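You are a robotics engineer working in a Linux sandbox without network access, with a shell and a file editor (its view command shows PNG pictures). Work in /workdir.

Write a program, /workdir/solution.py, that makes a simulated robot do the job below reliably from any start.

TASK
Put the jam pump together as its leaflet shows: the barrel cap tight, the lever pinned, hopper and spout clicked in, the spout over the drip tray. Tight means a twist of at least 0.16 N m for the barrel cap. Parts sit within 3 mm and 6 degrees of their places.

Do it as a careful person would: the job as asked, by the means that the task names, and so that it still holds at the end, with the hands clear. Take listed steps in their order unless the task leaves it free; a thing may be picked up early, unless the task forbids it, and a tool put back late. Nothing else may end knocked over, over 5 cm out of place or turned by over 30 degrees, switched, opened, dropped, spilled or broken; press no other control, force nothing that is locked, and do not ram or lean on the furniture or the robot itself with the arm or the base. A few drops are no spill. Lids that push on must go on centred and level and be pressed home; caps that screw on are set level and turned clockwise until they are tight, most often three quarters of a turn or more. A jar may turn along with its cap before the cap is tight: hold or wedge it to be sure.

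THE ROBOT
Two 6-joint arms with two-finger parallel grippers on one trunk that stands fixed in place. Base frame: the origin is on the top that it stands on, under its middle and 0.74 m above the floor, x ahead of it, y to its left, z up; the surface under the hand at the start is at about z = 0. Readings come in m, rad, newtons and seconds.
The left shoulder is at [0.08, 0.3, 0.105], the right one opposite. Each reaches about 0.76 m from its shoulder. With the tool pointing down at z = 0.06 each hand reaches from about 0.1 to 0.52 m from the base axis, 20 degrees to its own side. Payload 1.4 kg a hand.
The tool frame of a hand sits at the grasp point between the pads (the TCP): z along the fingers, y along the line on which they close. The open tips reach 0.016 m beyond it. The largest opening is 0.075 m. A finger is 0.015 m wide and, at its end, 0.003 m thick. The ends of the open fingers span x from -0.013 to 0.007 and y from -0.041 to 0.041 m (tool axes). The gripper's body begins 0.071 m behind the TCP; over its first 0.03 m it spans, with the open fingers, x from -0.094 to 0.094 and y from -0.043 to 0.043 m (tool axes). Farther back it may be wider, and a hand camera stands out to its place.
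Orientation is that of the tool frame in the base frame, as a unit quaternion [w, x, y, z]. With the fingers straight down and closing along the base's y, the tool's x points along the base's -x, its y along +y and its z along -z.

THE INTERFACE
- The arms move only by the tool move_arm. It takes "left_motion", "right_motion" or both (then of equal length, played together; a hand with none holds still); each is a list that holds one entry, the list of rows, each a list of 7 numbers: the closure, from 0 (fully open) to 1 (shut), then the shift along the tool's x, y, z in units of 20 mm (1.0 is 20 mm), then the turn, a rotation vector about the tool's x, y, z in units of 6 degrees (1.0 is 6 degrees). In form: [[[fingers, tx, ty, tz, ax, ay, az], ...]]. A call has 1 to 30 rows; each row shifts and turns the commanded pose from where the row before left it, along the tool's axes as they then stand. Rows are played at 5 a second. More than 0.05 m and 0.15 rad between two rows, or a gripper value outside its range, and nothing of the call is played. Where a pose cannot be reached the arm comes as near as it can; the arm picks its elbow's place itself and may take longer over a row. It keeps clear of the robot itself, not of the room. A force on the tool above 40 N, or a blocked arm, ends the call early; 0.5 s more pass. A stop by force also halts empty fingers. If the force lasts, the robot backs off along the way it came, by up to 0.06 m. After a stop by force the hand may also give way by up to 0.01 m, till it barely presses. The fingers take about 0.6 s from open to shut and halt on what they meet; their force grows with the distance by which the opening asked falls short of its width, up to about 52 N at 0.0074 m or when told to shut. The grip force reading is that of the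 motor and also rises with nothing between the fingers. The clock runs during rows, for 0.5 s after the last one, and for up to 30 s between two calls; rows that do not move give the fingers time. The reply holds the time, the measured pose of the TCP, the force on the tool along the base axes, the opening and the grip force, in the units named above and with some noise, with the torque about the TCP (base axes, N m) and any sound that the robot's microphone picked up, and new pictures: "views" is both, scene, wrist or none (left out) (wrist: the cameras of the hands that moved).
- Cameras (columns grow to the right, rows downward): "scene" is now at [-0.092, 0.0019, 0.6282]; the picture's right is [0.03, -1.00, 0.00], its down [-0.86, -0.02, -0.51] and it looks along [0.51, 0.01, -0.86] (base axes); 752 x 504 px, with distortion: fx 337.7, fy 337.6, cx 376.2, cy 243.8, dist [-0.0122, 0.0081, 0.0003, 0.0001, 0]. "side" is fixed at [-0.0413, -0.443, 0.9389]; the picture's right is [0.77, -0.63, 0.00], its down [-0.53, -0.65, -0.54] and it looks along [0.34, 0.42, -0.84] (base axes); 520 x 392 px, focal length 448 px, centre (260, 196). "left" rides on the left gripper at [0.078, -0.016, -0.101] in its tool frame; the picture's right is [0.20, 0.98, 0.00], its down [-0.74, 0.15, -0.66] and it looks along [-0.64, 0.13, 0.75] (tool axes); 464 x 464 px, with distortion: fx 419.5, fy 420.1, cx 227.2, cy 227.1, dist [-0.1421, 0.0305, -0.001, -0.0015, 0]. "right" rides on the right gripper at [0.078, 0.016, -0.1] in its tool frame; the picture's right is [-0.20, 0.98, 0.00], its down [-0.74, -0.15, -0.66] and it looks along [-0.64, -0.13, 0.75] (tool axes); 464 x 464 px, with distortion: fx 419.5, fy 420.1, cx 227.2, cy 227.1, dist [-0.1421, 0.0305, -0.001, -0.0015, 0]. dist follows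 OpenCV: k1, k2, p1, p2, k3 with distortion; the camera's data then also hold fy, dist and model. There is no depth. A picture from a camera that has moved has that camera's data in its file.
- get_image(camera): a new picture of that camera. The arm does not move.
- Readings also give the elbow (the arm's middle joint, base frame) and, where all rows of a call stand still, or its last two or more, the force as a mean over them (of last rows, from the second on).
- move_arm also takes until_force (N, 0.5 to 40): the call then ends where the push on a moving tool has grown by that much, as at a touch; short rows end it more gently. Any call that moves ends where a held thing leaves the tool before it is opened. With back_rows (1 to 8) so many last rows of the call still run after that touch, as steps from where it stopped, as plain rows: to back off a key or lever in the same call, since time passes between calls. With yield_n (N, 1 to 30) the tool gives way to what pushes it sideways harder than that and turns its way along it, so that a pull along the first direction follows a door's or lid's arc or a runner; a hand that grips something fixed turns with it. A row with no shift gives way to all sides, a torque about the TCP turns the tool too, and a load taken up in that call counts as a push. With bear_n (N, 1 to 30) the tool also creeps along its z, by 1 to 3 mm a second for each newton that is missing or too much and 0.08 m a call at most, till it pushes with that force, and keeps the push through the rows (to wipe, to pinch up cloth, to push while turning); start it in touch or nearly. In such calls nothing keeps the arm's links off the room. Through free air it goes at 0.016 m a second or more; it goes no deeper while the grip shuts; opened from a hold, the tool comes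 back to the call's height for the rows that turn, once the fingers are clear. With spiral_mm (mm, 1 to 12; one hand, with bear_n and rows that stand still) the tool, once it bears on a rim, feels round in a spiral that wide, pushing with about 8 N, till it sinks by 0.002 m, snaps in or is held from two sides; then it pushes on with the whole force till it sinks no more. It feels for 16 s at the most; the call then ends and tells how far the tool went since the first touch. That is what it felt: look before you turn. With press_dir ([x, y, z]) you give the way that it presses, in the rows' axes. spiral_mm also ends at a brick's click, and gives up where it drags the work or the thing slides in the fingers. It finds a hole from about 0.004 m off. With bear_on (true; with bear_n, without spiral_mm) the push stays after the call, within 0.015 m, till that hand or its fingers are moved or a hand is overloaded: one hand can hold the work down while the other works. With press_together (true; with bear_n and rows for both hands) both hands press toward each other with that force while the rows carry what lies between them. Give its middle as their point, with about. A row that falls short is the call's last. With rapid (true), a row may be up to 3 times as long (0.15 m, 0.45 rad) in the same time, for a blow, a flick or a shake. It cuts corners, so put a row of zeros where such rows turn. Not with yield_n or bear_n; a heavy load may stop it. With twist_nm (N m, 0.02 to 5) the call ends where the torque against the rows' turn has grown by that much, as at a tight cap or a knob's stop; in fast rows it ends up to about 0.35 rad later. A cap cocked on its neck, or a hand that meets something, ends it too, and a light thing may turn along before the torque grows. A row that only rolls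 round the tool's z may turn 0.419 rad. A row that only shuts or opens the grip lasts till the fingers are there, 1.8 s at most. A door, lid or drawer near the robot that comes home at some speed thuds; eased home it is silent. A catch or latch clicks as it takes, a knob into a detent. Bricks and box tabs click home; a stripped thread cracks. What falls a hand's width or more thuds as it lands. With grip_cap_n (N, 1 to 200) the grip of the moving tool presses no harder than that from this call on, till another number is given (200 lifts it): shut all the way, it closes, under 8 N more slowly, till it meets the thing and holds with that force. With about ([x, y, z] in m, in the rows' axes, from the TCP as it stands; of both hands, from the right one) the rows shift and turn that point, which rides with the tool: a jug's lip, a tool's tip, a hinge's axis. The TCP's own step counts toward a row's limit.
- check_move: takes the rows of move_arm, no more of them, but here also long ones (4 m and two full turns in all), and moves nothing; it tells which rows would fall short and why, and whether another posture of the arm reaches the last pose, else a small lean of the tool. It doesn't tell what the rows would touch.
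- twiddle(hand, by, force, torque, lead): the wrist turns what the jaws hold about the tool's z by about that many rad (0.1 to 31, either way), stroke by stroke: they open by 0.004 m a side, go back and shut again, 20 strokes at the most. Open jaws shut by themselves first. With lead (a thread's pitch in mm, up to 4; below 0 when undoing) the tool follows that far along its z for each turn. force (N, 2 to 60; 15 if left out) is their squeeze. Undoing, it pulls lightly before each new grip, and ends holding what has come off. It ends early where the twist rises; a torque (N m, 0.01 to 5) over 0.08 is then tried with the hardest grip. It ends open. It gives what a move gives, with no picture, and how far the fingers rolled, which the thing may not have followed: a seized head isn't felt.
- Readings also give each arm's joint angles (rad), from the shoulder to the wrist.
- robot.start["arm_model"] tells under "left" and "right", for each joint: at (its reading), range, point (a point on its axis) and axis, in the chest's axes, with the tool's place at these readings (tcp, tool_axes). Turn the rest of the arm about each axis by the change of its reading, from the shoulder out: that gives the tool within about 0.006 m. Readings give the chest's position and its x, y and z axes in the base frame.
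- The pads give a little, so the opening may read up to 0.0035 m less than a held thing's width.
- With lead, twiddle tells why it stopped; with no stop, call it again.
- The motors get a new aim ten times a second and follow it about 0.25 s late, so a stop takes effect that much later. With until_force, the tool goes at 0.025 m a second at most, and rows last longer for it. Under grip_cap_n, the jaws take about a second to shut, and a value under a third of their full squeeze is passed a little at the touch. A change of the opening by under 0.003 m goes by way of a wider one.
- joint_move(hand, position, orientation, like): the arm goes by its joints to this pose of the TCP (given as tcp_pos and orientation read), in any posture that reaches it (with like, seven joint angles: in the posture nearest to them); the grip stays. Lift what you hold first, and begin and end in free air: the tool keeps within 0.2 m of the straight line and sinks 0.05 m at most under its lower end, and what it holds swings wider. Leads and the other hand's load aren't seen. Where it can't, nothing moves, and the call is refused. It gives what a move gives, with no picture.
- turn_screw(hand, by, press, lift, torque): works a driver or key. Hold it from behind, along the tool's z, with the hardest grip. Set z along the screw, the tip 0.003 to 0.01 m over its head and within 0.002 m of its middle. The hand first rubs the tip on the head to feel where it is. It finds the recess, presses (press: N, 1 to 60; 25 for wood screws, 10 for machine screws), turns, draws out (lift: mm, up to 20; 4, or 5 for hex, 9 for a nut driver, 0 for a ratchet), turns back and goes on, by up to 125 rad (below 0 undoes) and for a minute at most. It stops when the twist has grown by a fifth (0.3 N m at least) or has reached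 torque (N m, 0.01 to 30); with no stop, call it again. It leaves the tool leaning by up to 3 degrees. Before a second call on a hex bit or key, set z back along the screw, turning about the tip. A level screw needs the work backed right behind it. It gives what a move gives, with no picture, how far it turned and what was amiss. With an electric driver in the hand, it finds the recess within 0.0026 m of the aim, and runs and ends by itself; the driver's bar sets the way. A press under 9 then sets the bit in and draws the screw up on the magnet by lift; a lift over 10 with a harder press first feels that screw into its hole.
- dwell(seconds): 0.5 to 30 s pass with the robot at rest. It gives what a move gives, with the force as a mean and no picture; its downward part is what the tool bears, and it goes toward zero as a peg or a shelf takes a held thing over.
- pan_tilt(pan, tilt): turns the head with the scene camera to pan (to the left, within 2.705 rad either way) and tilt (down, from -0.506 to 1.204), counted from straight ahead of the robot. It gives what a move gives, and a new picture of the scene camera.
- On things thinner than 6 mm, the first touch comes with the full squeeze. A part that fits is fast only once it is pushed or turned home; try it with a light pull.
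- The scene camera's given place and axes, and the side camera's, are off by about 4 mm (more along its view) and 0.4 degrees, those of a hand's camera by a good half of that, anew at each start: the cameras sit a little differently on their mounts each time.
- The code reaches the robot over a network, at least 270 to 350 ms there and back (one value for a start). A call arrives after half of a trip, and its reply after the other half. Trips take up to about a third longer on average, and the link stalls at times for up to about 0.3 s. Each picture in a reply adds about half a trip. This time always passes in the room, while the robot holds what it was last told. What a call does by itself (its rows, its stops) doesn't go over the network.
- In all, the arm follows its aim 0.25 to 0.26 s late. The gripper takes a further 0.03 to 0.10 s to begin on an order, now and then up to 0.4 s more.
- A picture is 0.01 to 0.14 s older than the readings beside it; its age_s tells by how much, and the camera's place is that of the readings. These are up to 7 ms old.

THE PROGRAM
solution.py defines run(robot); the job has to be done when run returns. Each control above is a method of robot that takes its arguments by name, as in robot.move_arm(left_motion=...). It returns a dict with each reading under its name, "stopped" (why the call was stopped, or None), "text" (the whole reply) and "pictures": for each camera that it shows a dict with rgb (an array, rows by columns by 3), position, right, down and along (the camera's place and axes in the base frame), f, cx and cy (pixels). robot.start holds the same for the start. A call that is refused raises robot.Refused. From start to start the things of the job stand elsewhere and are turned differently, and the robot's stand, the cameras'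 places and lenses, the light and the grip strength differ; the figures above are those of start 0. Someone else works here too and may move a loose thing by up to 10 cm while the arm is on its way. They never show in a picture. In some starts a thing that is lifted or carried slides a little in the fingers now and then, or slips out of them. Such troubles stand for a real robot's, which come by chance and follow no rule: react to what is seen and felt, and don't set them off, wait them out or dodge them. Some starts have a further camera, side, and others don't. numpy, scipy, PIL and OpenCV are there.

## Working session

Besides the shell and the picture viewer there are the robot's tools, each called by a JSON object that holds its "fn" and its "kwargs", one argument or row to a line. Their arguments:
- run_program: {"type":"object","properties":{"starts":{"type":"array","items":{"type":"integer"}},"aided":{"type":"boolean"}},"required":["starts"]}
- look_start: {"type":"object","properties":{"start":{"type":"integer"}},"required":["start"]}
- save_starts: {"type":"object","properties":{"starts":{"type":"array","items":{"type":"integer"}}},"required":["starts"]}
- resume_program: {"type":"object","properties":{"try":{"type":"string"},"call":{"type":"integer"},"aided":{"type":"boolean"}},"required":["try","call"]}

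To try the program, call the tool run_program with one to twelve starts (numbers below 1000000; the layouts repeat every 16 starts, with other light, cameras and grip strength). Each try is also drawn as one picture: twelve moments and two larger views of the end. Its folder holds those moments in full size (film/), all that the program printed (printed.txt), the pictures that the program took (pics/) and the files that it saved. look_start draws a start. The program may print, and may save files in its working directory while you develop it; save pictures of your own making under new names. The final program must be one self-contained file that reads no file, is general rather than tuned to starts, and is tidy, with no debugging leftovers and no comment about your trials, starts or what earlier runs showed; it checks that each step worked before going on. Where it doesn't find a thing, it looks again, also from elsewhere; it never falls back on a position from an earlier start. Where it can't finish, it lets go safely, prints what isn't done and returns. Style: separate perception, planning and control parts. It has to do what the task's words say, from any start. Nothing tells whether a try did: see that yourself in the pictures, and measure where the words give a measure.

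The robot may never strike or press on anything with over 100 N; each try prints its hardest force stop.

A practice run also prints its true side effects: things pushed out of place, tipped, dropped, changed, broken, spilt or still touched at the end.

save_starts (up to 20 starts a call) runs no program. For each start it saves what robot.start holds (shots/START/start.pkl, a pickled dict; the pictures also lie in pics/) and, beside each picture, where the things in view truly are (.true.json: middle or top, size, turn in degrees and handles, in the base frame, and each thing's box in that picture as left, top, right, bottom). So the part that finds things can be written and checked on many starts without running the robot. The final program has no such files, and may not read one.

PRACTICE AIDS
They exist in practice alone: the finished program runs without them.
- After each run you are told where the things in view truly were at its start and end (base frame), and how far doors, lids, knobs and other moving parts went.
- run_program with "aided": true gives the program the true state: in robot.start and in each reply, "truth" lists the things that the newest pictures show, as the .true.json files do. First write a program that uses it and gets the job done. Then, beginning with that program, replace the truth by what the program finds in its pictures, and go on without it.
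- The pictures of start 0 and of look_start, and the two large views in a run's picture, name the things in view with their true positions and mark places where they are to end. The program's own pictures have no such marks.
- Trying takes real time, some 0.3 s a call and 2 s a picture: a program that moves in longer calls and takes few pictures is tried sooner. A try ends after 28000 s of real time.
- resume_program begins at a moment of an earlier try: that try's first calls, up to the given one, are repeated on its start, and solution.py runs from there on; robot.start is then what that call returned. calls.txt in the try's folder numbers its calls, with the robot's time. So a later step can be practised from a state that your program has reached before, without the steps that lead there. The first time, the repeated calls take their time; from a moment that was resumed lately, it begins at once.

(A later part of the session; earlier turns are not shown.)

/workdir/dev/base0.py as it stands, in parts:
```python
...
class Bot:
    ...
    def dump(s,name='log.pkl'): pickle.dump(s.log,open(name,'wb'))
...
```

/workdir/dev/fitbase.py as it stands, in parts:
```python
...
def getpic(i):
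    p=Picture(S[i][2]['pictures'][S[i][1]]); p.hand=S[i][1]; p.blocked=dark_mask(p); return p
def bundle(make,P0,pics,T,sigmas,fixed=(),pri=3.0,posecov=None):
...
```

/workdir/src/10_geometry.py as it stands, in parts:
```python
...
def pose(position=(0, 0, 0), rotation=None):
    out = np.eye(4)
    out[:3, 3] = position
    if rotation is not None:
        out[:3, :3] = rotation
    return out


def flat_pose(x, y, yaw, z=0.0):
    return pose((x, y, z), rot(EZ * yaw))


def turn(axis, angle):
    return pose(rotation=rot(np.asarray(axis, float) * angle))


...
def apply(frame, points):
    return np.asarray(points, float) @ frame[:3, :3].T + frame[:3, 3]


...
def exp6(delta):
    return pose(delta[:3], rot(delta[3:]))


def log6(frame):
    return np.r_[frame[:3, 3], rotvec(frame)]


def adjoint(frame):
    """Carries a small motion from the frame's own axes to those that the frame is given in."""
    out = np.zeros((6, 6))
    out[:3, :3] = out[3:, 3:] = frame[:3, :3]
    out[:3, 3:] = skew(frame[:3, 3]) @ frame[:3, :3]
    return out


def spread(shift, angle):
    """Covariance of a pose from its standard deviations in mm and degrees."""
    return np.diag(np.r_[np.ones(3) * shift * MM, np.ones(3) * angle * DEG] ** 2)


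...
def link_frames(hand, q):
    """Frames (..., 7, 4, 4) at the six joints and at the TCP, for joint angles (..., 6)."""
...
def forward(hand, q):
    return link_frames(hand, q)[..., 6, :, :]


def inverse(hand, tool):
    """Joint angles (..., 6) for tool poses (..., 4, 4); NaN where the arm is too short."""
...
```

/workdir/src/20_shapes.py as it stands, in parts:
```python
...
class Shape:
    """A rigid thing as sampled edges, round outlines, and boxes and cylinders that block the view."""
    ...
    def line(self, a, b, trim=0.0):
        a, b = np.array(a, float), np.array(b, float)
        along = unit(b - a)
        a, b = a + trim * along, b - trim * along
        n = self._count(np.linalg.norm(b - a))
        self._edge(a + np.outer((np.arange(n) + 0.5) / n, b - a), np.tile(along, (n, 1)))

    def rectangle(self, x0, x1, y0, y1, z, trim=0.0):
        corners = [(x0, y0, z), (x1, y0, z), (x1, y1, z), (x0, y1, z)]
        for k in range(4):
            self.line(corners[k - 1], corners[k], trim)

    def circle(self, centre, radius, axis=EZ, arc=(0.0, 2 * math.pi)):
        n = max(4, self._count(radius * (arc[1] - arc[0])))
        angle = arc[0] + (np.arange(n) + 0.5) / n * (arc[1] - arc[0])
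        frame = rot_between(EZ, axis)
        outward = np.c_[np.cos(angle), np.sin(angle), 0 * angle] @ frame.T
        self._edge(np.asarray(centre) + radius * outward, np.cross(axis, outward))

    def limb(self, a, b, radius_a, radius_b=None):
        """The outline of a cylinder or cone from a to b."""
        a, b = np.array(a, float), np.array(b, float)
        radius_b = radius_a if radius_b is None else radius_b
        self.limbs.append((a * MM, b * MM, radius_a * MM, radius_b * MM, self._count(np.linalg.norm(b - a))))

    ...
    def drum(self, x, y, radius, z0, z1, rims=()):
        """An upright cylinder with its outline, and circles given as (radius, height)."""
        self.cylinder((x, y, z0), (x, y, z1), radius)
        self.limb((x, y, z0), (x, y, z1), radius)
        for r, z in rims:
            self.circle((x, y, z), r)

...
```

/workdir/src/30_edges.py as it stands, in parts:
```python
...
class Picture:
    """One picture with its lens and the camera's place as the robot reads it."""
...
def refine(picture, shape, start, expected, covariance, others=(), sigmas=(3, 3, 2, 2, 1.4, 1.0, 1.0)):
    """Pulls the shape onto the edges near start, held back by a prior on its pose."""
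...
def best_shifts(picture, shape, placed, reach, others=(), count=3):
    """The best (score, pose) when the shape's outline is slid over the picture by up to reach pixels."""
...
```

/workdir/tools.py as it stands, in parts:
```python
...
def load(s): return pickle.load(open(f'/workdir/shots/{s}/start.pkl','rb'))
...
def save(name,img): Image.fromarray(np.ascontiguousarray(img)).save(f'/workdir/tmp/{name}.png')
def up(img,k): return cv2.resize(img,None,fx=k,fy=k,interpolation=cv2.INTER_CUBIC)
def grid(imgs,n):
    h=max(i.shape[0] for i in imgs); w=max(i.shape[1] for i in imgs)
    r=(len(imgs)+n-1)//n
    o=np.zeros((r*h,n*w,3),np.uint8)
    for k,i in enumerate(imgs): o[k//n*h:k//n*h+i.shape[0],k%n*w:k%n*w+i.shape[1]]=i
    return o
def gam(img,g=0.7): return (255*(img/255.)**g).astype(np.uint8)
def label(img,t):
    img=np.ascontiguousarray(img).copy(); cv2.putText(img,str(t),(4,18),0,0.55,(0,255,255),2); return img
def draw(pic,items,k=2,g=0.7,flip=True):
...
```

{"fn": "run_program", "kwargs": {
  "starts": [4],
  "aided": true
}}

```text
start 4: the program ran to its end; ended at 346 s after 343 calls; force stops 0; side effects: none; picture: runs/006_start4/film.png
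truly, at the start (base frame, m): jam pump base middle [0.36, 0.02, 0.083], turned -90.0 degrees; drip tray middle [0.103, -0.054, 0.009], turned -92.0 degrees; valve ball middle [0.212, 0.084, 0.008], turned 40.0 degrees; valve cage middle [0.225, 0.342, 0.015], turned 75.0 degrees; pump piston middle [0.358, -0.135, 0.04], turned -102.0 degrees; pump lever middle [0.487, -0.081, 0.009], turned -1.0 degrees; hinge pin middle [0.195, -0.186, 0.01], turned -119.0 degrees; hopper lid middle [0.381, 0.331, 0.017], turned -164.0 degrees; barrel cap middle [0.38, -0.262, 0.009], turned 63.0 degrees; filling spout middle [0.15, 0.168, 0.021], turned 139.0 degrees; jam hopper middle [0.462, 0.187, 0.052], turned 171.0 degrees; sliding lid middle [0.364, 0.446, 0.014], turned -90.0 degrees; sliding lid middle [0.264, 0.446, 0.014], turned -90.0 degrees; sliding lid middle [0.364, 0.542, 0.014], turned -90.0 degrees; sliding lid middle [0.264, 0.542, 0.014], turned -90.0 degrees; leaflet middle [0.629, 0.02, 0.133], turned -90.0 degrees
truly, at the end (base frame, m): jam pump base middle [0.36, 0.02, 0.083], turned -90.0 degrees; drip tray middle [0.103, -0.054, 0.009], turned -92.0 degrees; valve ball middle [0.212, 0.084, 0.008], turned 40.0 degrees; valve cage middle [0.225, 0.342, 0.015], turned 75.0 degrees; pump piston middle [0.358, -0.135, 0.04], turned -102.0 degrees; pump lever middle [0.487, -0.081, 0.009], turned -1.0 degrees; hinge pin middle [0.195, -0.186, 0.01], turned -119.0 degrees; hopper lid middle [0.381, 0.331, 0.017], turned -164.0 degrees; barrel cap middle [0.38, -0.262, 0.009], turned 63.0 degrees; filling spout middle [0.15, 0.168, 0.021], turned 139.0 degrees; jam hopper middle [0.462, 0.187, 0.052], turned 171.0 degrees; sliding lid middle [0.364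, 0.446, 0.014], turned -90.0 degrees; sliding lid middle [0.264, 0.446, 0.014], turned -90.0 degrees; sliding lid middle [0.364, 0.542, 0.014], turned -90.0 degrees; sliding lid middle [0.264, 0.542, 0.014], turned -90.0 degrees; frozen cocoa dough roll middle [0.245, 0.665, 0.024], turned 50.0 degrees
{'stopped': None, 'text': 'every row is in reach', 'every row is in reach': '', 'truth': [{'name': 'jam pump base', 'centre': [0.36, 0.02, 0.083], 'size': [0.196, 0.196, 0.165], 'yaw': -90.0, 'tilt': 0, 'foot_top_z': [0.0, 0.165]}, {'name': 'drip tray', 'centre': [0.103, -0.054, 0.009], 'size': [0.096, 0.052, 0.017], 'yaw': -92.0, 'tilt': 0, 'foot_top_z': [0.0, 0.017]}, {'name': 'valve ball', 'centre': [0.212, 0.084, 0.008], 'size': [0.016, 0.016, 0.016], 'yaw': 40.0, 'tilt': 0, 'foot_top_z': [0.0, 0.016]}, {'name': 'valve cage', 'centre': [0.225, 0.342, 0.015], 'size': [0.035, 0.035, 0.03], 'yaw': 75.0, 'tilt': 0, 'foot_top_z': [0.0, 0.03]}, {'name': 'pump piston', 'centre': [0.358, -0.135, 0.04], 'size': [0.026, 0.026, 0.08], 'yaw': -102.0, 'tilt': 0, 'foot_top_z': [0.0, 0.08]}, {'name': 'pump lever', 'centre': [0.487, -0.081, 0.009], 'size': [0.018, 0.163, 0.018], 'yaw': -1.0, 'tilt': 0, 'foot_top_z': [0.0, 0.018]}, {'name': 'hinge pin', 'centre': [0.195, -0.186, 0.01], 'size': [0.019, 0.022, 0.055], 'yaw': -119.0, 'tilt': 90, 'foot_top_z': [0.0, 0.019]}, {'name': 'hopper lid', 'centre': [0.381, 0.331, 0.017], 'size': [0.096, 0.096, 0.033], 'yaw': -164.0, 'tilt': 0, 'foot_top_z': [0.0, 0.033]}, {'name': 'barrel cap', 'centre': [0.38, -0.262, 0.009], 'size': [0.05, 0.05, 0.018], 'yaw': 63.0, 'tilt': 0, 'foot_top_z': [0.0, 0.018]}, {'name': 'filling spout', 'centre': [0.15, 0.168, 0.021], 'size': [0.022, 0.073, 0.041], 'yaw': 139.0, 'tilt': 0, 'foot_top_z': [0.0, 0.041]},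 {'name': 'jam hopper', 'centre': [0.462, 0.187, 0.052], 'size': [0.094, 0.092, 0.104], 'yaw': 171.0, 'tilt': 0, 'foot_top_z': [0.0, 0.104]}, {'name': 'sliding lid', 'centre': [0.364, 0.446, 0.014], 'size': [0.066, 0.063, 0.027], 'yaw': -90.0, 'tilt': 0, 'foot_top_z': [0.0, 0.027]}, {'name': 'sliding lid', 'centre': [0.264, 0.446, 0.014], 'size': [0.066, 0.063, 0.027], 'yaw': -90.0, 'tilt': 0, 'foot_top_z': [0.0, 0.027]}, {'name': 'sliding lid', 'centre': [0.364, 0.542, 0.014], 'size': [0.066, 0.063, 0.027], 'yaw': -90.0, 'tilt': 0, 'foot_top_z': [0.0, 0.027]}, {'name': 'sliding lid', 'centre': [0.264, 0.542, 0.014], 'size': [0.066, 0.063, 0.027], 'yaw': -90.0, 'tilt': 0, 'foot_top_z': [0.0, 0.027]}, {'name': 'leaflet', 'centre': [0.629, 0.02, 0.133], 'size': [0.42, 0.193, 0.265], 'yaw': -90.0, 'tilt': 0, 'foot_top_z': [0.0, 0.265]}], 'pictures': {}}
```

```bash
cd /workdir
python3 -c "
from tools import *
C=pickle.load(open('runs/006_start4/chk.pkl','rb'))
import collections
print(len(C),sum('every' in c[2] for c in C))
for c in [c for c in C if 'every' not in c[2]][:4]: print(c[2][:500])
S=pickle.load(open('runs/006_start4/shots.pkl','rb'))
print(len(S))
ims=[label(up(gam(r['pictures'][h]['rgb'][::-1,::-1],.5)[:400,60:400],1.4),i) for i,(n,h,r) in enumerate(S) if n=='grip' and h=='left']
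ims+=[label(up(gam(r['pictures'][h]['rgb'],.5)[0:280,400:570],2.8)[:560],i) for i,(n,h,r) in enumerate(S) if n=='grip' and h=='scene']
save('a',grid(ims,4))
"
```

```text
260 129
right hand would fall short: row 7, 8, 9, 10, 11, 12 (row 7: the arm would meet the robot's body; short by 0.017 m and 0.07 rad; no clear posture reaches the last pose from here)
right hand would fall short: row 11, 12 (row 11: the arm would meet the robot's body; short by 0.031 m and 0.244 rad; no clear posture reaches the last pose from here; it does with the tool turned by [0.017, 0.227, 0.122] rad about the base axes)
right hand would fall short: row 9, 10, 11, 12 (row 9: the arm would meet the robot's body; short by 0.014 m and 0.122 rad; another posture of the arm reaches the last pose)
right hand would fall short: row 10, 11, 12 (row 10: the arm would meet the robot's body; short by 0.031 m and 0.227 rad; no clear posture reaches the last pose from here; it does with the tool turned by [-0.227, 0.035, -0.14] rad about the base axes)
68
```

View /workdir/tmp/a.png

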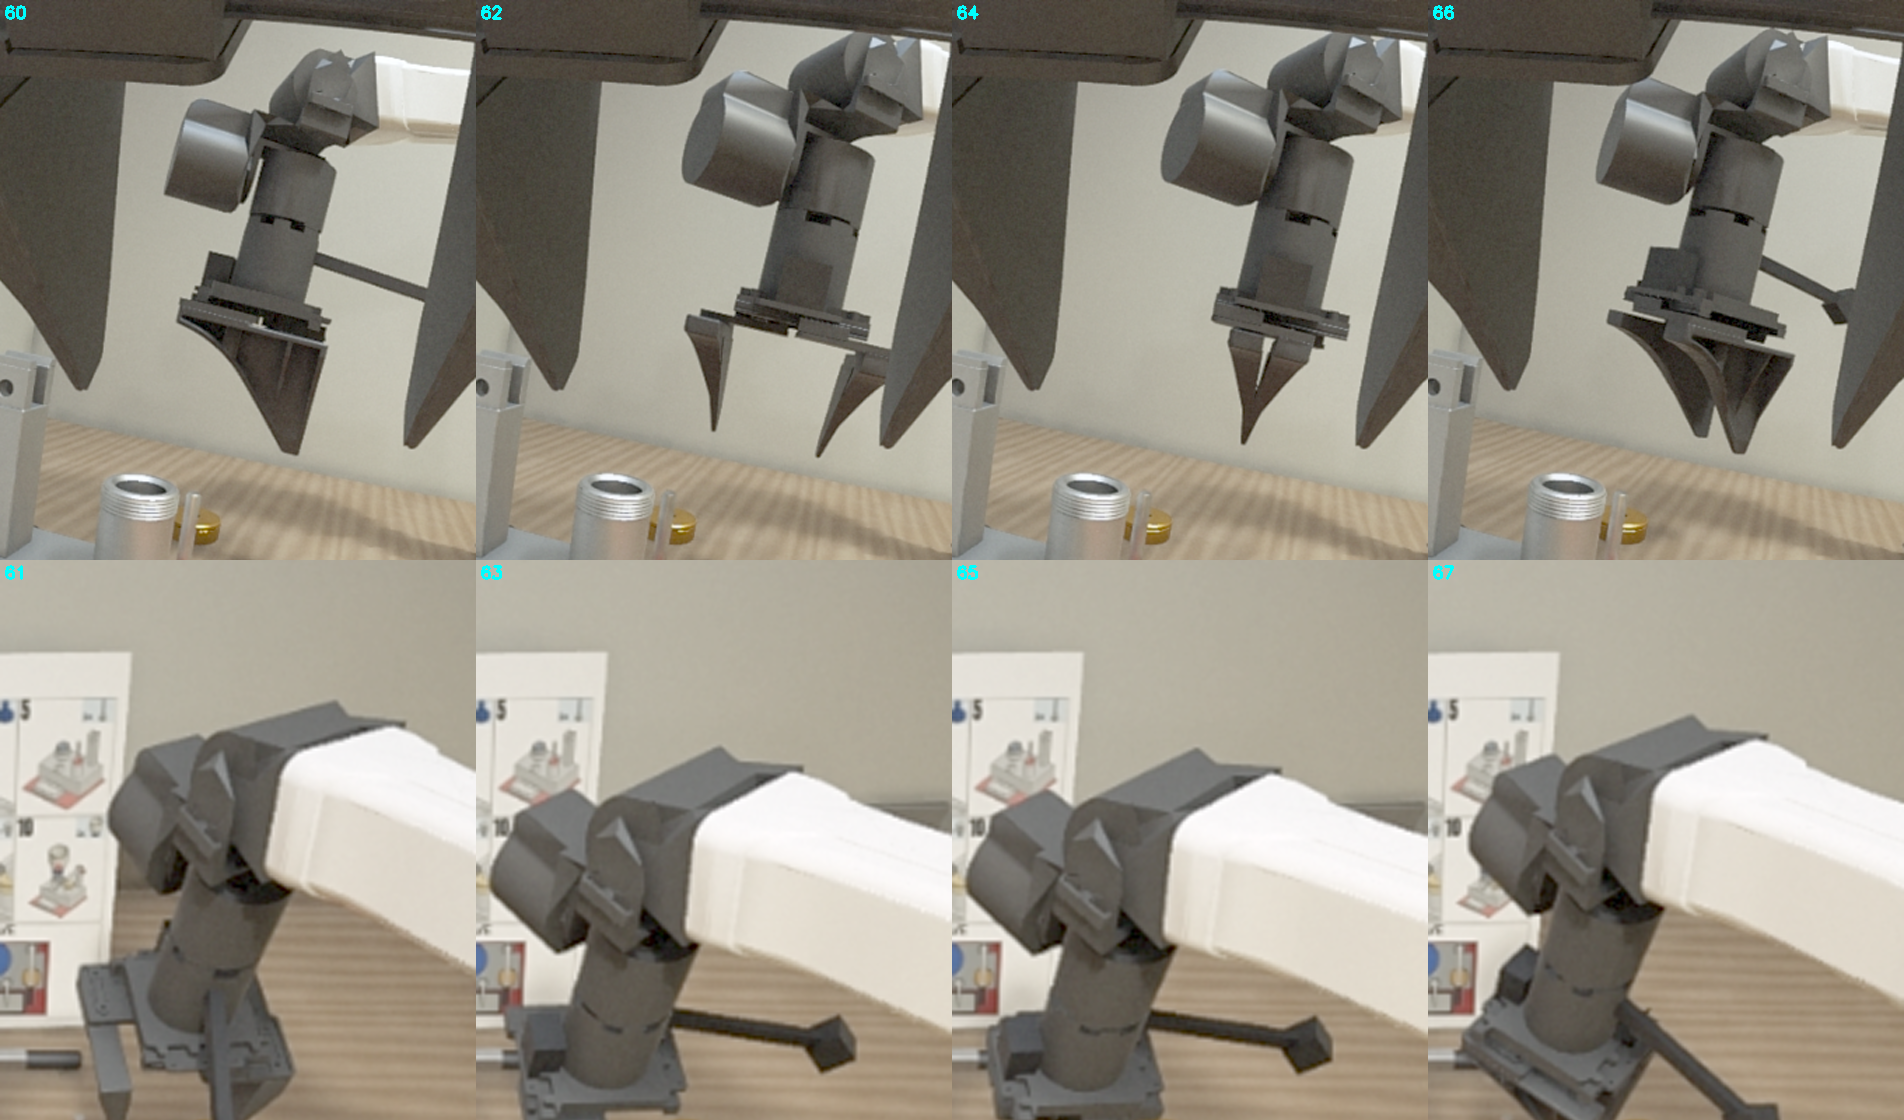

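```bash
cd /workdir; cat > dev/fitbase2.py <<'E'
import sys,os; os.environ['OMP_NUM_THREADS']='1'; os.environ['OPENBLAS_NUM_THREADS']='1'; sys.path.insert(0,'/workdir')
from dev.fitbase import *
import dev.fitbase as FB
P1,ids1,T1=pickle.load(open('tmp/ba1.pkl','rb'))
P1.update(pz=7.5,prear=82,pr=2,bx0=-26,bx1=94,by=88,br=4,bz=56.5,nr=21,nri=19,nro=22.6,nz2=88,nr3=17.8,nz3=88.3,nz=90,noz=81.5,ot=165,ot2=161,ow=4,ar3=13.7,az3=104.3,sr3=7.3,sz3=70.5,owall=93)
for k in ('aro',): P1.pop(k)
def rbox(s,x0,x1,y0,y1,z0,z1,r,low=False):
    s.box(x0+r,x1-r,y0+r,y1-r,z0,z1); s.box(x0,x1,y0+r,y1-r,z0+r*low,z1-r); s.box(x0+r,x1-r,y0,y1,z0+r*low,z1-r)
    c=[(x0+r,y0+r),(x1-r,y0+r),(x1-r,y1-r),(x0+r,y1-r)]
    for k in range(4):
        for z in [z1-r]+[z0+r]*low: s.limb((*c[k-1],z),(*c[k],z),r)
        if not low: s.limb((*c[k],z0+r),(*c[k],z1-r),r)
def base2(p):
    g=type('P',(),p); s=Shape(2.5)
    rbox(s,-98,g.prear,-98,98,0,g.pz,g.pr,True); rbox(s,g.bx0,g.bx1,-g.by,g.by,g.pz,g.bz,g.br)
    s.rectangle(g.fx0,g.fx1,g.fy0,g.fy1,g.fz,1); s.rectangle(g.fx0+g.fw,g.fx1-g.fw,g.fy0+g.fw,g.fy1-g.fw,g.fz,1)
    s.spacing=2
    s.drum(g.nx,g.ny,g.nR,g.bz,g.nzs,[(g.nR,g.nzs),(g.nR,g.bz)]); s.drum(g.nx,g.ny,g.nro,g.nzs,g.nz2,[(g.nr,g.nz),(g.nri,g.nz),(g.nro,g.nz2)])
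    s.drum(g.ax,g.ay,g.aR,g.bz,g.az2,[(g.ar,g.az),(g.ari,g.az),(g.aR,g.bz)])
    s.drum(g.sx,g.sy,g.sR,g.bz,g.sz,[(g.sr,g.sz),(g.sri,g.sz),(g.sR,g.bz)])
    s.box(g.ox0,g.ox1,g.oy0,g.oy1,g.bz,g.oz)
    for y0,y1 in ((g.oy0,g.oy0+g.oc),(g.oy1-g.oc,g.oy1)): s.box(g.ox0,g.ox1,y0,y1,g.oz,g.ot2)
    for x in (g.ox0,g.ox1):
        for y in (g.oy0,g.oy1): s.line((x,y,g.bz),(x,y,g.ot2))
    for y in (g.oy0+g.oc,g.oy1-g.oc): s.line((g.ox0,y,g.oz),(g.ox0,y,g.ot2))
    for y,d in ((g.oy0,1),(g.oy1,-1)):
        s.circle((g.hx,y,g.hz),g.hr,EY); s.line((g.ox0,y,g.ot),(g.ox1,y,g.ot)); s.line((g.ox0,y+d*g.ow,g.ot),(g.ox1,y+d*g.ow,g.ot))
        s.line((g.ox0,y,g.bz),(g.ox1-5,y,g.bz))
    s.line((g.ox0,g.oy0,g.oz),(g.ox0,g.oy1,g.oz)); s.line((g.ox0,g.oy0,g.bz),(g.ox0,g.oy1,g.bz))
    return s
S6=pickle.load(open('runs/006_start4/shots.pkl','rb'))
def pic6(i):
    p=Picture(S6[i][2]['pictures'][S6[i][1]]); m=cv2.GaussianBlur(p.rgb,(0,0),1.5).max(2)<48
    m=ndimage.binary_opening(m,iterations=3); l,n=ndimage.label(m); m=np.isin(l,[k for k in np.unique(l[-8:]) if k])
    p.blocked=ndimage.binary_dilation(m,iterations=6); return p
if __name__=='__main__':
    pics=[getpic(i) for i in ids1]
    P,T,sup=bundle(base2,P1,pics,T1,[3,3,2,2,2,1.5,1.5,1,1],pri=2)
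    sh=base2(P); B=flat_pose(.36,.02,0); out={}
    for i in range(60):
        pic=pic6(i); t0=inv(pic.frame)@B; cov=adjoint(inv(t0))@spread(10,3)@adjoint(inv(t0)).T
        c=[x for a in (-3,-1.5,0,1.5,3) for dz in (-8,0,8) for x in best_shifts(pic,sh,pose((0,0,dz*MM))@turn(EZ,a*DEG)@t0,50,count=2)]
        c.sort(key=lambda x:-x[0]); f=max((refine(pic,sh,x[1],t0,cov,sigmas=(4,4,3,3,3,2,2,1.4,1,1)) for x in c[:4]),key=lambda f:f.support)
        out[i]=f
    print(np.round([f.support for f in out.values()],2))
    good=[i for i in out if out[i].support>0.55]
    P,T,sup=bundle(base2,P,pics+[pic6(i) for i in good],T+[out[i].placed for i in good],[2,2,1.5,1.5,1,1,1,1],pri=2)
    print({k:round(float(v),1) for k,v in P.items()})
    pickle.dump((P,ids1,T[:len(ids1)],good,T[len(ids1):]),open('tmp/ba2.pkl','wb'))
E
time python3 dev/fitbase2.py
cat > dev/kincal.py <<'E'
import sys; sys.path.insert(0,'/workdir')
from dev.fitbase2 import *
P,ids1,T1,good,T6=pickle.load(open('tmp/ba2.pkl','rb'))
def data(S,ids,T,B,h):
    o=[]
    for i,t in zip(ids,T):
        if S[i][1]!=h: continue
        r=S[i][2]; tool=pose(r[h+'_tcp_pos'],Rotation.from_quat(np.roll(r[h+'_orientation'],-1)).as_matrix()); cam=Picture(r['pictures'][h]).frame
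        o.append((np.delete(r[h+'_joint angles'],2),tool,cam,B@inv(t)))
    return o
MASS=[(1,(0,0,.13),1.5),(2,(-.05,0,.13),1.0),(3,(-.03,0,.04),.45),(4,(0,0,.01),.37),(5,(0,0,.07),.7)]
def torques(h,q):
    F=link_frames(h,q); tau=np.zeros(6); ax=[(2,SIDE[h]),(1,1),(1,1),(1,1),(0,SIDE[h]),(2,SIDE[h])]
    for j in range(6):
        for k,c,m in MASS:
            if k>=j: tau[j]+=ax[j][1]*F[j][:3,ax[j][0]]@np.cross(apply(F[k],c)-F[j][:3,3],[0,0,-9.81*m])
    return tau
if __name__=='__main__':
  np.set_printoptions(linewidth=200,suppress=True,precision=2)
  for h in HANDS:
    Dd=data(S6,good,T6,flat_pose(.36,.02,0),h)
    print(h,'read-vs-fk',np.array([log6(inv(forward(h,q))@t) for q,t,c,_ in Dd]).std(0)*1000, 'mount',log6(inv(Dd[0][1])@Dd[0][2])*1000, np.array([log6(inv(t)@c) for q,t,c,_ in Dd]).std(0)*1000)
    for q,t,c,ct in Dd:
        M=inv(t)@c; dq=inverse(h,ct@inv(M))-inverse(h,t)
        print(q,(dq/DEG),torques(h,q)[1:])
E
python3 dev/kincal.py
```

```text
[0.76 0.73 0.77 0.83 0.7  0.76 0.74 0.76 0.75 0.74 0.61 0.79 0.73 0.67
 0.78 0.75 0.78 0.8  0.8  0.77 0.65 0.57 0.77 0.75 0.81 0.82 0.72 0.61
 0.72 0.68 0.56 0.5  0.51 0.68 0.76 0.74 0.81 0.82 0.69 0.78 0.75 0.64
 0.65 0.51 0.61 0.82 0.8  0.79 0.83 0.8  0.57 0.69 0.64 0.62 0.59 0.64
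 0.65 0.58 0.64 0.73]
{'pz': 8.9, 'prear': 82.4, 'bx0': -25.2, 'bx1': 92.0, 'by': 87.3, 'bz': 57.4, 'fx0': -93.9, 'fx1': -32.1, 'fy0': -39.0, 'fy1': 64.8, 'fw': 2.1, 'fz': 14.0, 'nx': 54.0, 'ny': 52.2, 'nz': 89.9, 'nr': 22.8, 'nri': 17.6, 'nro': 22.8, 'nz2': 90.0, 'nR': 27.0, 'nzs': 74.5, 'noz': 81.5, 'ax': 5.1, 'ay': -52.2, 'az': 105.9, 'ar': 18.1, 'ari': 15.2, 'aR': 19.2, 'az2': 105.0, 'sx': -10.3, 'sy': 14.1, 'sz': 72.1, 'sr': 12.8, 'sri': 8.7, 'sR': 13.0, 'ox0': 68.5, 'ox1': 95.6, 'oy0': -65.9, 'oy1': -38.3, 'oz': 137.7, 'ot': 162.6, 'oc': 7.2, 'ot2': 161.0, 'hx': 80.2, 'hz': 146.6, 'hr': 4.3, 'pr': 4.5, 'br': 1.3, 'nr3': 17.8, 'nz3': 88.3, 'ow': 4.7, 'ar3': 13.7, 'az3': 104.3, 'sr3': 7.3, 'sz3': 70.5, 'owall': 93.0}
left read-vs-fk [ 132.67   75.93   36.01  676.28 1282.9     1.1 ] mount [  79.01  -16.69 -101.23 -599.28 -487.35 1304.97] [0.48 0.58 0.23 0.96 0.94 0.64]
[ 0.66 -0.2   1.91  0.82  1.45 -0.67] [ 0.08  0.77  0.49 -0.06  1.58  0.47] [ 4.11  5.77  0.69 -0.42  0.  ]
[ 1.04 -0.42  2.25  0.75  1.94 -0.13] [-1.12  0.61  1.07 -0.87  0.49 -0.82] [ 2.22  5.64  0.52 -0.41 -0.  ]
[ 0.97  0.04  1.6   1.37  1.94 -0.25] [ 0.3   0.55  0.95 -0.47  1.66  0.53] [ 5.55  5.24  0.23 -0.48 -0.  ]
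[ 0.9   0.37  1.29  1.4   1.53 -0.46] [ 0.39  0.77  0.29 -0.07  1.9   0.59] [ 8.33  5.24  0.2  -0.52 -0.  ]
[ 1.32  0.5   1.58  1.26  2.52 -1.34] [-0.37  0.66  1.35 -1.42  2.32  0.06] [ 9.02  5.    0.03 -0.3  -0.  ]
[ 0.97  0.16  1.42  1.32  1.96 -1.75] [ 0.44  0.29  1.49 -0.7   1.8   0.6 ] [ 6.57  5.25  0.32 -0.46 -0.  ]
[ 0.98 -0.09  1.94  0.73  1.98 -1.5 ] [ 0.01  0.69  1.13 -0.84  1.43  0.02] [ 4.88  5.63  0.51 -0.4   0.  ]
[ 0.65 -0.72  2.56  0.62  1.37 -1.07] [ 0.67  1.25  0.79 -0.82  2.04  0.62] [ 0.33  5.89  0.77 -0.39  0.  ]
[ 0.98 -0.72  2.74  0.17  1.92 -1.19] [-1.08  1.66  1.03 -1.72  0.27 -0.4 ] [ 0.2   5.75  0.71 -0.28  0.  ]
[ 1.22 -0.62  2.71  0.05  2.29 -1.07] [-1.41  1.28  1.5  -2.59 -0.02 -1.19] [ 0.65  5.55  0.59 -0.21  0.  ]
[ 1.37  0.01  2.51  0.24  2.88 -1.63] [-1.15  0.45  2.76 -8.19  1.15 -5.92] [ 4.37  4.27  0.29 -0.12 -0.  ]
[ 1.08 -1.18  2.93  0.34  2.06 -1.95] [-1.75  0.52  2.26 -3.21 -0.43 -1.16] [-2.02  5.78  0.68 -0.23  0.  ]
[ 1.31  0.2   2.13  0.51  2.71 -0.38] [-0.85  0.71  1.04 -2.75  1.18 -2.04] [ 6.48  4.81  0.27 -0.21  0.  ]
[ 1.48  0.2   2.26  0.81  2.98 -0.31] [-1.18 -0.89  2.83 -8.44  1.73 -7.12] [ 5.9   4.25  0.07 -0.08  0.  ]
[ 1.44  0.46  1.79  0.9   2.82 -0.23] [-0.45  0.65  0.99 -2.55  1.74 -1.76] [ 8.6   4.82  0.13 -0.16  0.  ]
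[1.08 0.26 1.54 0.97 1.95 1.06] [-0.21  0.89  0.22  0.04  1.17 -0.21] [ 7.66  5.51  0.4  -0.45  0.  ]
[1.13 0.02 1.87 0.88 2.15 1.42] [-0.6   0.96  0.4  -0.34  1.33 -0.29] [ 5.66  5.48  0.37 -0.4   0.  ]
[ 0.96 -0.04  1.78  1.02  1.84  1.47] [-0.19  0.76  0.71 -0.35  1.47 -0.13] [ 5.14  5.52  0.43 -0.46  0.  ]
[ 0.42 -0.04  1.82  0.87  1.09  1.12] [ 0.2   0.87  0.46 -0.26  1.26  0.28] [ 5.41  5.79  0.68 -0.4   0.  ]
[0.15 0.23 1.59 1.32 0.87 1.19] [ 0.67 -0.49  0.78 -0.76  1.89  0.98] [ 7.16  5.25  0.13 -0.4  -0.  ]
[0.08 0.27 1.93 1.17 0.46 1.62] [ 0.52  0.42 -0.8   0.29  1.77  1.62] [ 6.84  4.61 -0.19 -0.23  0.  ]
[ 0.46 -0.39  2.28  0.48  0.84  1.48] [-0.15  1.18  0.9  -0.91  1.18  0.22] [ 2.87  6.11  1.   -0.28  0.  ]
[ 0.56 -0.51  2.59  0.15  1.23  1.79] [-0.58  1.79  0.79 -1.42  0.78 -0.19] [ 1.81  5.95  0.97 -0.3   0.  ]
[ 0.87 -0.47  2.91 -0.5   1.76  1.84] [-1.53  2.81  0.45 -2.21 -0.5  -0.49] [ 1.29  5.08  0.84 -0.18  0.  ]
[ 1.32 -0.48  2.71 -0.2   2.29  1.86] [-1.58  1.38  1.38 -2.49 -0.32 -1.4 ] [ 1.42  5.35  0.61 -0.17  0.  ]
[ 0.75 -0.54  2.64  0.15  1.44  1.11] [-0.45  1.91  0.48 -1.06  0.85 -0.33] [ 1.51  5.82  0.87 -0.32 -0.  ]
[ 0.14 -0.46  2.48  0.37  0.85  0.64] [ 0.59  1.57  0.26 -0.81  1.39  0.84] [ 2.26  6.04  0.99 -0.28 -0.  ]
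[0.   0.08 1.97 0.87 0.34 0.93] [ 0.62  0.82  0.5  -1.28  1.05  1.37] [ 6.12  5.45  0.45 -0.17 -0.  ]
[-0.06  0.15  2.07  1.02  0.21 -0.4 ] [ 0.96  0.99 -0.37 -1.29  1.24  2.1 ] [ 6.02  4.76 -0.01 -0.11  0.  ]
[ 0.01 -0.15  2.92 -0.72  0.56  1.45] [ 0.46  3.69 -0.54 -2.49  1.25  1.27] [ 3.09  4.36  1.3  -0.13 -0.  ]
right read-vs-fk [ 128.66   71.09   34.9   627.23 1240.74    1.39] mount [  78.21   15.35  -99.95 -515.22 -631.39 1689.81] [0.56 0.77 0.32 0.93 1.05 0.94]
[0.38 0.28 1.63 1.11 0.84 0.67] [ 0.78 -4.24  4.67 -5.73  0.33 -1.57] [ 7.72  5.4   0.29 -0.38  0.  ]
[ 0.38 -0.24  2.19  0.63  0.67 -0.14] [ 1.89 -4.38  1.81 -3.93  1.62  1.16] [ 3.89  5.93  0.84 -0.27  0.  ]
[ 0.88  0.15  1.43  1.25  1.43 -0.66] [ 2.03 -2.03  0.82 -3.42  0.28 -0.88] [ 6.64  5.38  0.44 -0.49  0.  ]
[ 0.78  0.23  1.26  1.44  1.65 -0.5 ] [ 1.97 -3.21  3.34 -4.94  0.19 -0.96] [ 7.05  5.12  0.33 -0.5  -0.  ]
[ 1.3   0.39  1.52  1.05  2.23 -0.38] [ 2.45 -0.38 -0.36 -2.36  0.17 -0.12] [ 8.55  5.35  0.24 -0.4   0.  ]
[ 1.47  0.19  1.84  0.89  2.51 -0.56] [ 2.78  0.71 -2.02  0.11  0.31  1.59] [ 6.87  5.28  0.25 -0.3  -0.  ]
[ 1.14  0.04  1.92  0.93  2.08 -0.65] [ 3.38 -0.75 -0.14 -2.06  0.8   0.69] [ 5.7   5.39  0.3  -0.44  0.  ]
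[ 1.35 -0.36  2.51  0.31  2.62 -1.03] [ 4.63  0.11 -2.09  3.36  2.7   4.33] [ 2.31  5.31  0.42 -0.2  -0.  ]
[ 1.45 -0.65  2.68  0.2   2.28 -0.97] [ 6.04 -0.06 -1.92  0.51  4.43  1.97] [ 0.5   5.59  0.57 -0.24  0.  ]
[ 0.89 -0.33  2.38  0.46  1.92 -1.29] [ 3.95 -2.4   0.56 -1.79  2.07  0.47] [ 2.86  5.58  0.57 -0.39  0.  ]
[ 0.5  -0.12  1.87  0.79  1.2  -1.85] [ 0.2  -2.2   0.54 -2.37 -1.17 -1.49] [ 4.83  5.85  0.76 -0.4  -0.  ]
[ 0.92  0.47  1.12  1.38  1.7  -1.76] [ 2.13  1.03 -4.19  0.58  0.04 -1.11] [ 9.08  5.24  0.28 -0.51 -0.  ]
[ 1.31  0.21  1.54  1.4   2.44 -1.85] [ 3.69  1.28 -1.54  0.59  0.21  3.55] [ 7.01  5.23  0.13 -0.33 -0.  ]
[1.24 0.35 1.35 1.4  1.98 0.27] [ 2.47 -1.01  0.47 -3.31 -0.19 -0.58] [ 8.15  5.23  0.16 -0.47  0.  ]
[ 1.19 -0.08  1.75  1.2   2.08  0.87] [ 3.54 -1.4   0.32 -1.99  0.72  0.63] [ 4.65  5.36  0.32 -0.43 -0.  ]
[1.34 0.18 1.8  0.67 2.5  1.13] [ 2.82 -0.66 -0.39 -0.57  1.17  0.77] [ 6.98  5.44  0.37 -0.27 -0.  ]
[1.27 0.1  1.86 0.62 2.38 0.81] [ 3.02 -1.16  0.12 -1.41  1.34  0.31] [ 6.34  5.51  0.42 -0.3   0.  ]
[ 1.21 -0.22  1.96  0.83  2.17  1.58] [ 4.39 -1.18  0.19 -1.53  2.37  1.07] [ 3.75  5.56  0.46 -0.36  0.  ]
[ 0.84 -0.09  1.8   0.99  1.41  1.47] [ 3.07 -3.25  2.55 -4.61  1.57 -0.26] [ 4.87  5.64  0.56 -0.46 -0.  ]
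[ 0.45 -0.34  2.13  0.67  0.97  1.7 ] [ 2.72 -4.17  1.04 -2.22  2.19 -0.47] [ 3.22  5.99  0.88 -0.33  0.  ]
[ 0.36 -0.27  2.12  0.66  0.81  1.43] [ 2.   -4.76  2.32 -3.35  1.64 -0.55] [ 3.76  6.    0.88 -0.3  -0.  ]
[0.07 0.05 2.   1.05 0.54 1.34] [ 0.52 -4.08  2.92 -3.25  0.6  -2.53] [ 5.62  5.22  0.2  -0.27  0.  ]
[ 0.41 -0.35  2.56  0.1   0.66  0.82] [ 3.68 -6.24  1.19 -1.56  4.74  3.29] [ 2.96  5.88  1.1  -0.21 -0.  ]
[ 0.18 -0.27  2.56  0.09  0.39  1.17] [ 1.3  -5.39  4.43 -6.87  1.16  0.08] [ 3.43  5.7   1.09 -0.14  0.  ]
[ 0.73 -0.61  2.94 -0.28  1.2   1.16] [ 0.53 -2.84 -4.69  5.65 -1.02 -0.4 ] [ 0.75  5.61  1.07 -0.22 -0.  ]
[ 0.81 -0.54  2.8  -0.33  1.38  1.64] [ 4.3  -4.18  1.87 -2.81  4.29 -1.42] [ 1.39  5.72  1.03 -0.18 -0.  ]
[ 1.12 -0.8   2.8   0.08  2.05  0.71] [ 5.56 -3.31 -0.25  0.31  4.69  0.46] [-0.31  5.75  0.69 -0.22 -0.  ]
real	3m0.042s
user	2m58.836s
sys	0m1.002s
```

```bash
cd /workdir
python3 - <<'E'
import re
s=open('/workdir/dev/kincal.py').read()
s=s.replace("np.delete(r[h+'_joint angles'],2),","np.delete(r[h+'_joint angles'],2)-[0,0,0,0,np.pi/2,0],")
s=s[:s.index("if __name__")]+'''
if __name__=='__main__':
  np.set_printoptions(linewidth=200,suppress=True,precision=2)
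  for name,SS,ids,TT,B in (('s4',S6,good,T6,flat_pose(.36,.02,0)),('s0',S,ids1,T1,flat_pose(.371,.003,5*DEG))):
   for h in HANDS:
    Dd=data(SS,ids,TT,np.eye(4),h); tau=np.array([torques(h,d[0]) for d in Dd])
    M0=inv(Dd[0][1])@Dd[0][2]
    print(name,h,len(Dd),'read-vs-fk',np.array([log6(inv(forward(h,q))@t) for q,t,c,_ in Dd]).std(0)*1000)
    for mode in ('off','off+comp','off+comp+links'):
        def res(x):
            r=[]
            for (q,t,c,ct),ta in zip(Dd,tau):
                dq=x[:6]+x[6:12]*ta
                F=link_frames(h,inverse(h,t)+dq); p=F[6].copy()
                for k in range(4): p[:3,3]+=F[k+1][:3,:3]@x[19+3*k:22+3*k]
                ct=ct.copy(); ct[:3,3]*=1+x[18]
                e=log6(inv(p@exp6(x[12:18])@M0)@B@ct); r+=list(e[:3]/MM)+list(e[3:]/DEG/0.3)
            return np.r_[r,x[:6]/(3*DEG),x[6:12]/(1e-6 if mode=='off' else 3*DEG),x[12:15]/.003,x[15:18]/(.3*DEG),x[18]/.03,x[19:]/(.003 if 'links' in mode else 1e-7)]
        s=least_squares(res,np.zeros(31),loss='soft_l1',x_scale='jac',max_nfev=30); e=s.fun[:6*len(Dd)].reshape(-1,6)*[1,1,1,.3,.3,.3]
        print(' ',mode,'med|e|',np.median(abs(e),0),'off',s.x[:6]/DEG,'comp',s.x[6:12]/DEG,'mount',s.x[12:15]/MM,s.x[15:18]/DEG,'scale',round(s.x[18],4),s.x[19:]/MM if 'links' in mode else '')
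        if mode=='off+comp' and name=='s4': print(abs(e[:,:3]).max(1).round(1).tolist(),'\\n',abs(e[:,3:]).max(1).round(1).tolist())
'''
open('/workdir/dev/kincal.py','w').write(s)
E
time python3 dev/kincal.py
```

```text
s4 left 30 read-vs-fk [0.23 0.26 0.18 1.16 1.22 1.  ]
  off med|e| [0.71 1.05 0.97 0.22 0.17 0.16] off [0.03 0.2  0.71 0.22 1.38 0.24] comp [-0. -0.  0.  0. -0. -0.] mount [-2.09 -0.    3.55] [-0.06  0.07 -0.  ] scale 0.0015 
  off+comp med|e| [0.73 1.13 0.93 0.18 0.13 0.13] off [0.03 0.12 0.06 0.04 1.37 0.24] comp [ 0.    0.01  0.11  0.37 -0.15  0.  ] mount [-2.05 -0.15  3.59] [-0.04  0.06 -0.  ] scale 0.0021 
[1.7, 3.6, 1.6, 1.3, 1.1, 2.2, 0.4, 1.4, 3.1, 3.6, 2.0, 2.1, 2.1, 1.8, 1.5, 1.4, 0.8, 1.0, 1.4, 5.2, 6.3, 1.9, 1.6, 1.9, 2.6, 0.9, 1.1, 1.1, 3.1, 2.7] 
 [0.2, 0.3, 0.2, 0.3, 0.7, 0.1, 0.1, 0.1, 0.4, 0.4, 0.3, 0.9, 0.2, 0.2, 0.3, 0.2, 0.3, 0.3, 0.2, 0.8, 0.7, 0.2, 0.3, 0.3, 0.4, 0.2, 0.3, 0.3, 0.5, 0.5]
  off+comp+links med|e| [0.71 0.74 0.69 0.13 0.1  0.13] off [ 0.35 -0.19  0.03  0.23  1.55  0.43] comp [-0.    0.07  0.06  0.57 -0.09  0.  ] mount [-1.4  -0.61  1.3 ] [0.07 0.06 0.  ] scale 0.0053 [-0.05  0.87  0.97 -0.5   0.87  2.3   1.36  0.87  0.56  1.36 -0.53  1.3 ]
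s4 right 27 read-vs-fk [0.25 0.2  0.15 1.08 0.97 1.35]
  off med|e| [2.8  1.77 2.27 0.61 0.63 0.43] off [ 2.23 -1.07  2.14 -4.97  0.75 -0.9 ] comp [ 0.  0. -0. -0.  0.  0.] mount [-5.31 -1.32  3.91] [-0.22 -0.42  0.  ] scale -0.0462 
  off+comp med|e| [2.8  1.47 2.27 0.54 0.63 0.36] off [ 2.2  -1.44  4.96 -5.29  0.88 -0.88] comp [-0.    0.05 -0.49  0.6   1.28 -0.  ] mount [-4.8  -1.54  3.92] [-0.18 -0.32  0.  ] scale -0.0455 
[6.5, 7.3, 1.8, 6.0, 1.1, 3.7, 6.2, 10.4, 8.3, 8.5, 6.6, 3.4, 5.7, 1.5, 3.3, 0.8, 1.1, 3.6, 2.8, 5.1, 5.1, 6.1, 14.9, 5.7, 26.2, 2.7, 6.4] 
 [1.7, 1.6, 0.8, 0.9, 0.5, 1.2, 0.4, 1.3, 1.0, 0.5, 1.4, 0.8, 1.1, 0.4, 0.6, 1.0, 0.8, 0.5, 0.9, 1.1, 1.4, 1.8, 2.4, 2.9, 2.4, 1.7, 0.8]
  off+comp+links med|e| [1.77 1.37 1.12 0.19 0.24 0.17] off [ 0.65 -2.29  2.78 -4.43  0.26 -2.16] comp [-0.    0.12 -0.32  1.1   0.57  0.  ] mount [-5.04 -3.02  0.11] [-0.2  -0.25 -0.  ] scale -0.0363 [-0.88  1.92 -4.25  1.64  1.92 -1.8  -1.57  1.92  2.27 -1.57  5.97  0.11]
s0 left 7 read-vs-fk [0.24 0.18 0.09 0.64 1.06 1.16]
  off med|e| [1.63 0.57 0.88 0.18 0.19 0.22] off [ 1.07 -0.48  2.4  -2.96  1.83  1.93] comp [-0.  0.  0. -0.  0.  0.] mount [-1.35  0.35  0.76] [ 0.09 -0.04 -0.02] scale -0.0253 
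  off+comp med|e| [1.19 0.64 0.84 0.32 0.16 0.18] off [ 1.08 -0.66  0.02 -2.53  1.77  1.97] comp [-0.    0.01  0.43 -0.78  0.88 -0.  ] mount [-1.46  0.51  1.21] [ 0.03  0.01 -0.02] scale -0.0259 
  off+comp+links med|e| [0.81 0.63 0.12 0.11 0.19 0.18] off [ 0.39 -2.2  -3.01 -1.57  1.76  1.35] comp [ 0.    0.14  0.95 -0.95 -0.07 -0.  ] mount [-0.92  0.53  0.89] [ 0.06 -0.08 -0.02] scale -0.0261 [ 0.08 -0.45 -2.82 -0.51 -0.45  1.5  -0.84 -0.45  1.57 -0.84 -3.62  0.89]
s0 right 10 read-vs-fk [0.21 0.2  0.19 1.16 0.7  0.75]
  off med|e| [1.74 1.61 0.5  0.22 0.6  0.41] off [ 1.86 -1.62  2.49 -3.86  1.83 -1.17] comp [-0.  0. -0. -0.  0.  0.] mount [ -0.27   0.67 -11.6 ] [-0.45 -0.21 -0.02] scale 0.0179 
  off+comp med|e| [2.12 1.59 0.57 0.31 0.52 0.21] off [ 1.93 -1.31  2.29 -2.38  1.82 -1.05] comp [ 0.   -0.03  0.05 -2.23  0.43  0.  ] mount [ -0.4    0.44 -11.67] [-0.55 -0.17 -0.01] scale 0.0154 
  off+comp+links med|e| [2.15 0.83 0.79 0.15 0.29 0.19] off [ 1.02  3.7  -0.62 -3.27  1.48 -1.73] comp [ 0.   -0.24  0.09 -2.56  0.01 -0.  ] mount [-2.09  0.45 -3.51] [-0.47 -0.26 -0.02] scale -0.0052 [  0.67   1.19  -8.43   1.14   1.19  -7.13   1.94   1.19 -13.58   1.94   2.77  -3.51]
real	0m26.630s
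user	0m26.075s
sys	0m0.332s
```

```bash
cd /workdir; cat > tmp/v.py <<'E'
import sys; sys.path.insert(0,'/workdir')
from dev.kincal import *
sh=base2(P)
ids=[i for i in good if i>=30][::2][:12]
save('a',grid([label(cv2.resize(draw(pic6(i),[(sh,T6[good.index(i)],(),(0,255,0))]),None,fx=.5,fy=.5,interpolation=cv2.INTER_AREA),i) for i in ids],4))
print({k:v for k,v in S6[35][2]['pictures']['right'].items() if k!='rgb'})
E
python3 tmp/v.py
```

```text
{'position': array([ 0.2631, -0.1697,  0.2834]), 'right': array([-0.8601,  0.4921, -0.1345]), 'down': array([0.2156, 0.5896, 0.7784]), 'along': array([ 0.4623,  0.6405, -0.6132]), 'f': 419.5, 'cx': 227.2, 'cy': 227.1, 'fy': 420.1, 'dist': array([-0.1421,  0.0305, -0.001 , -0.0015,  0.    ]), 'model': 'radial', 'age_s': 0.024}
```

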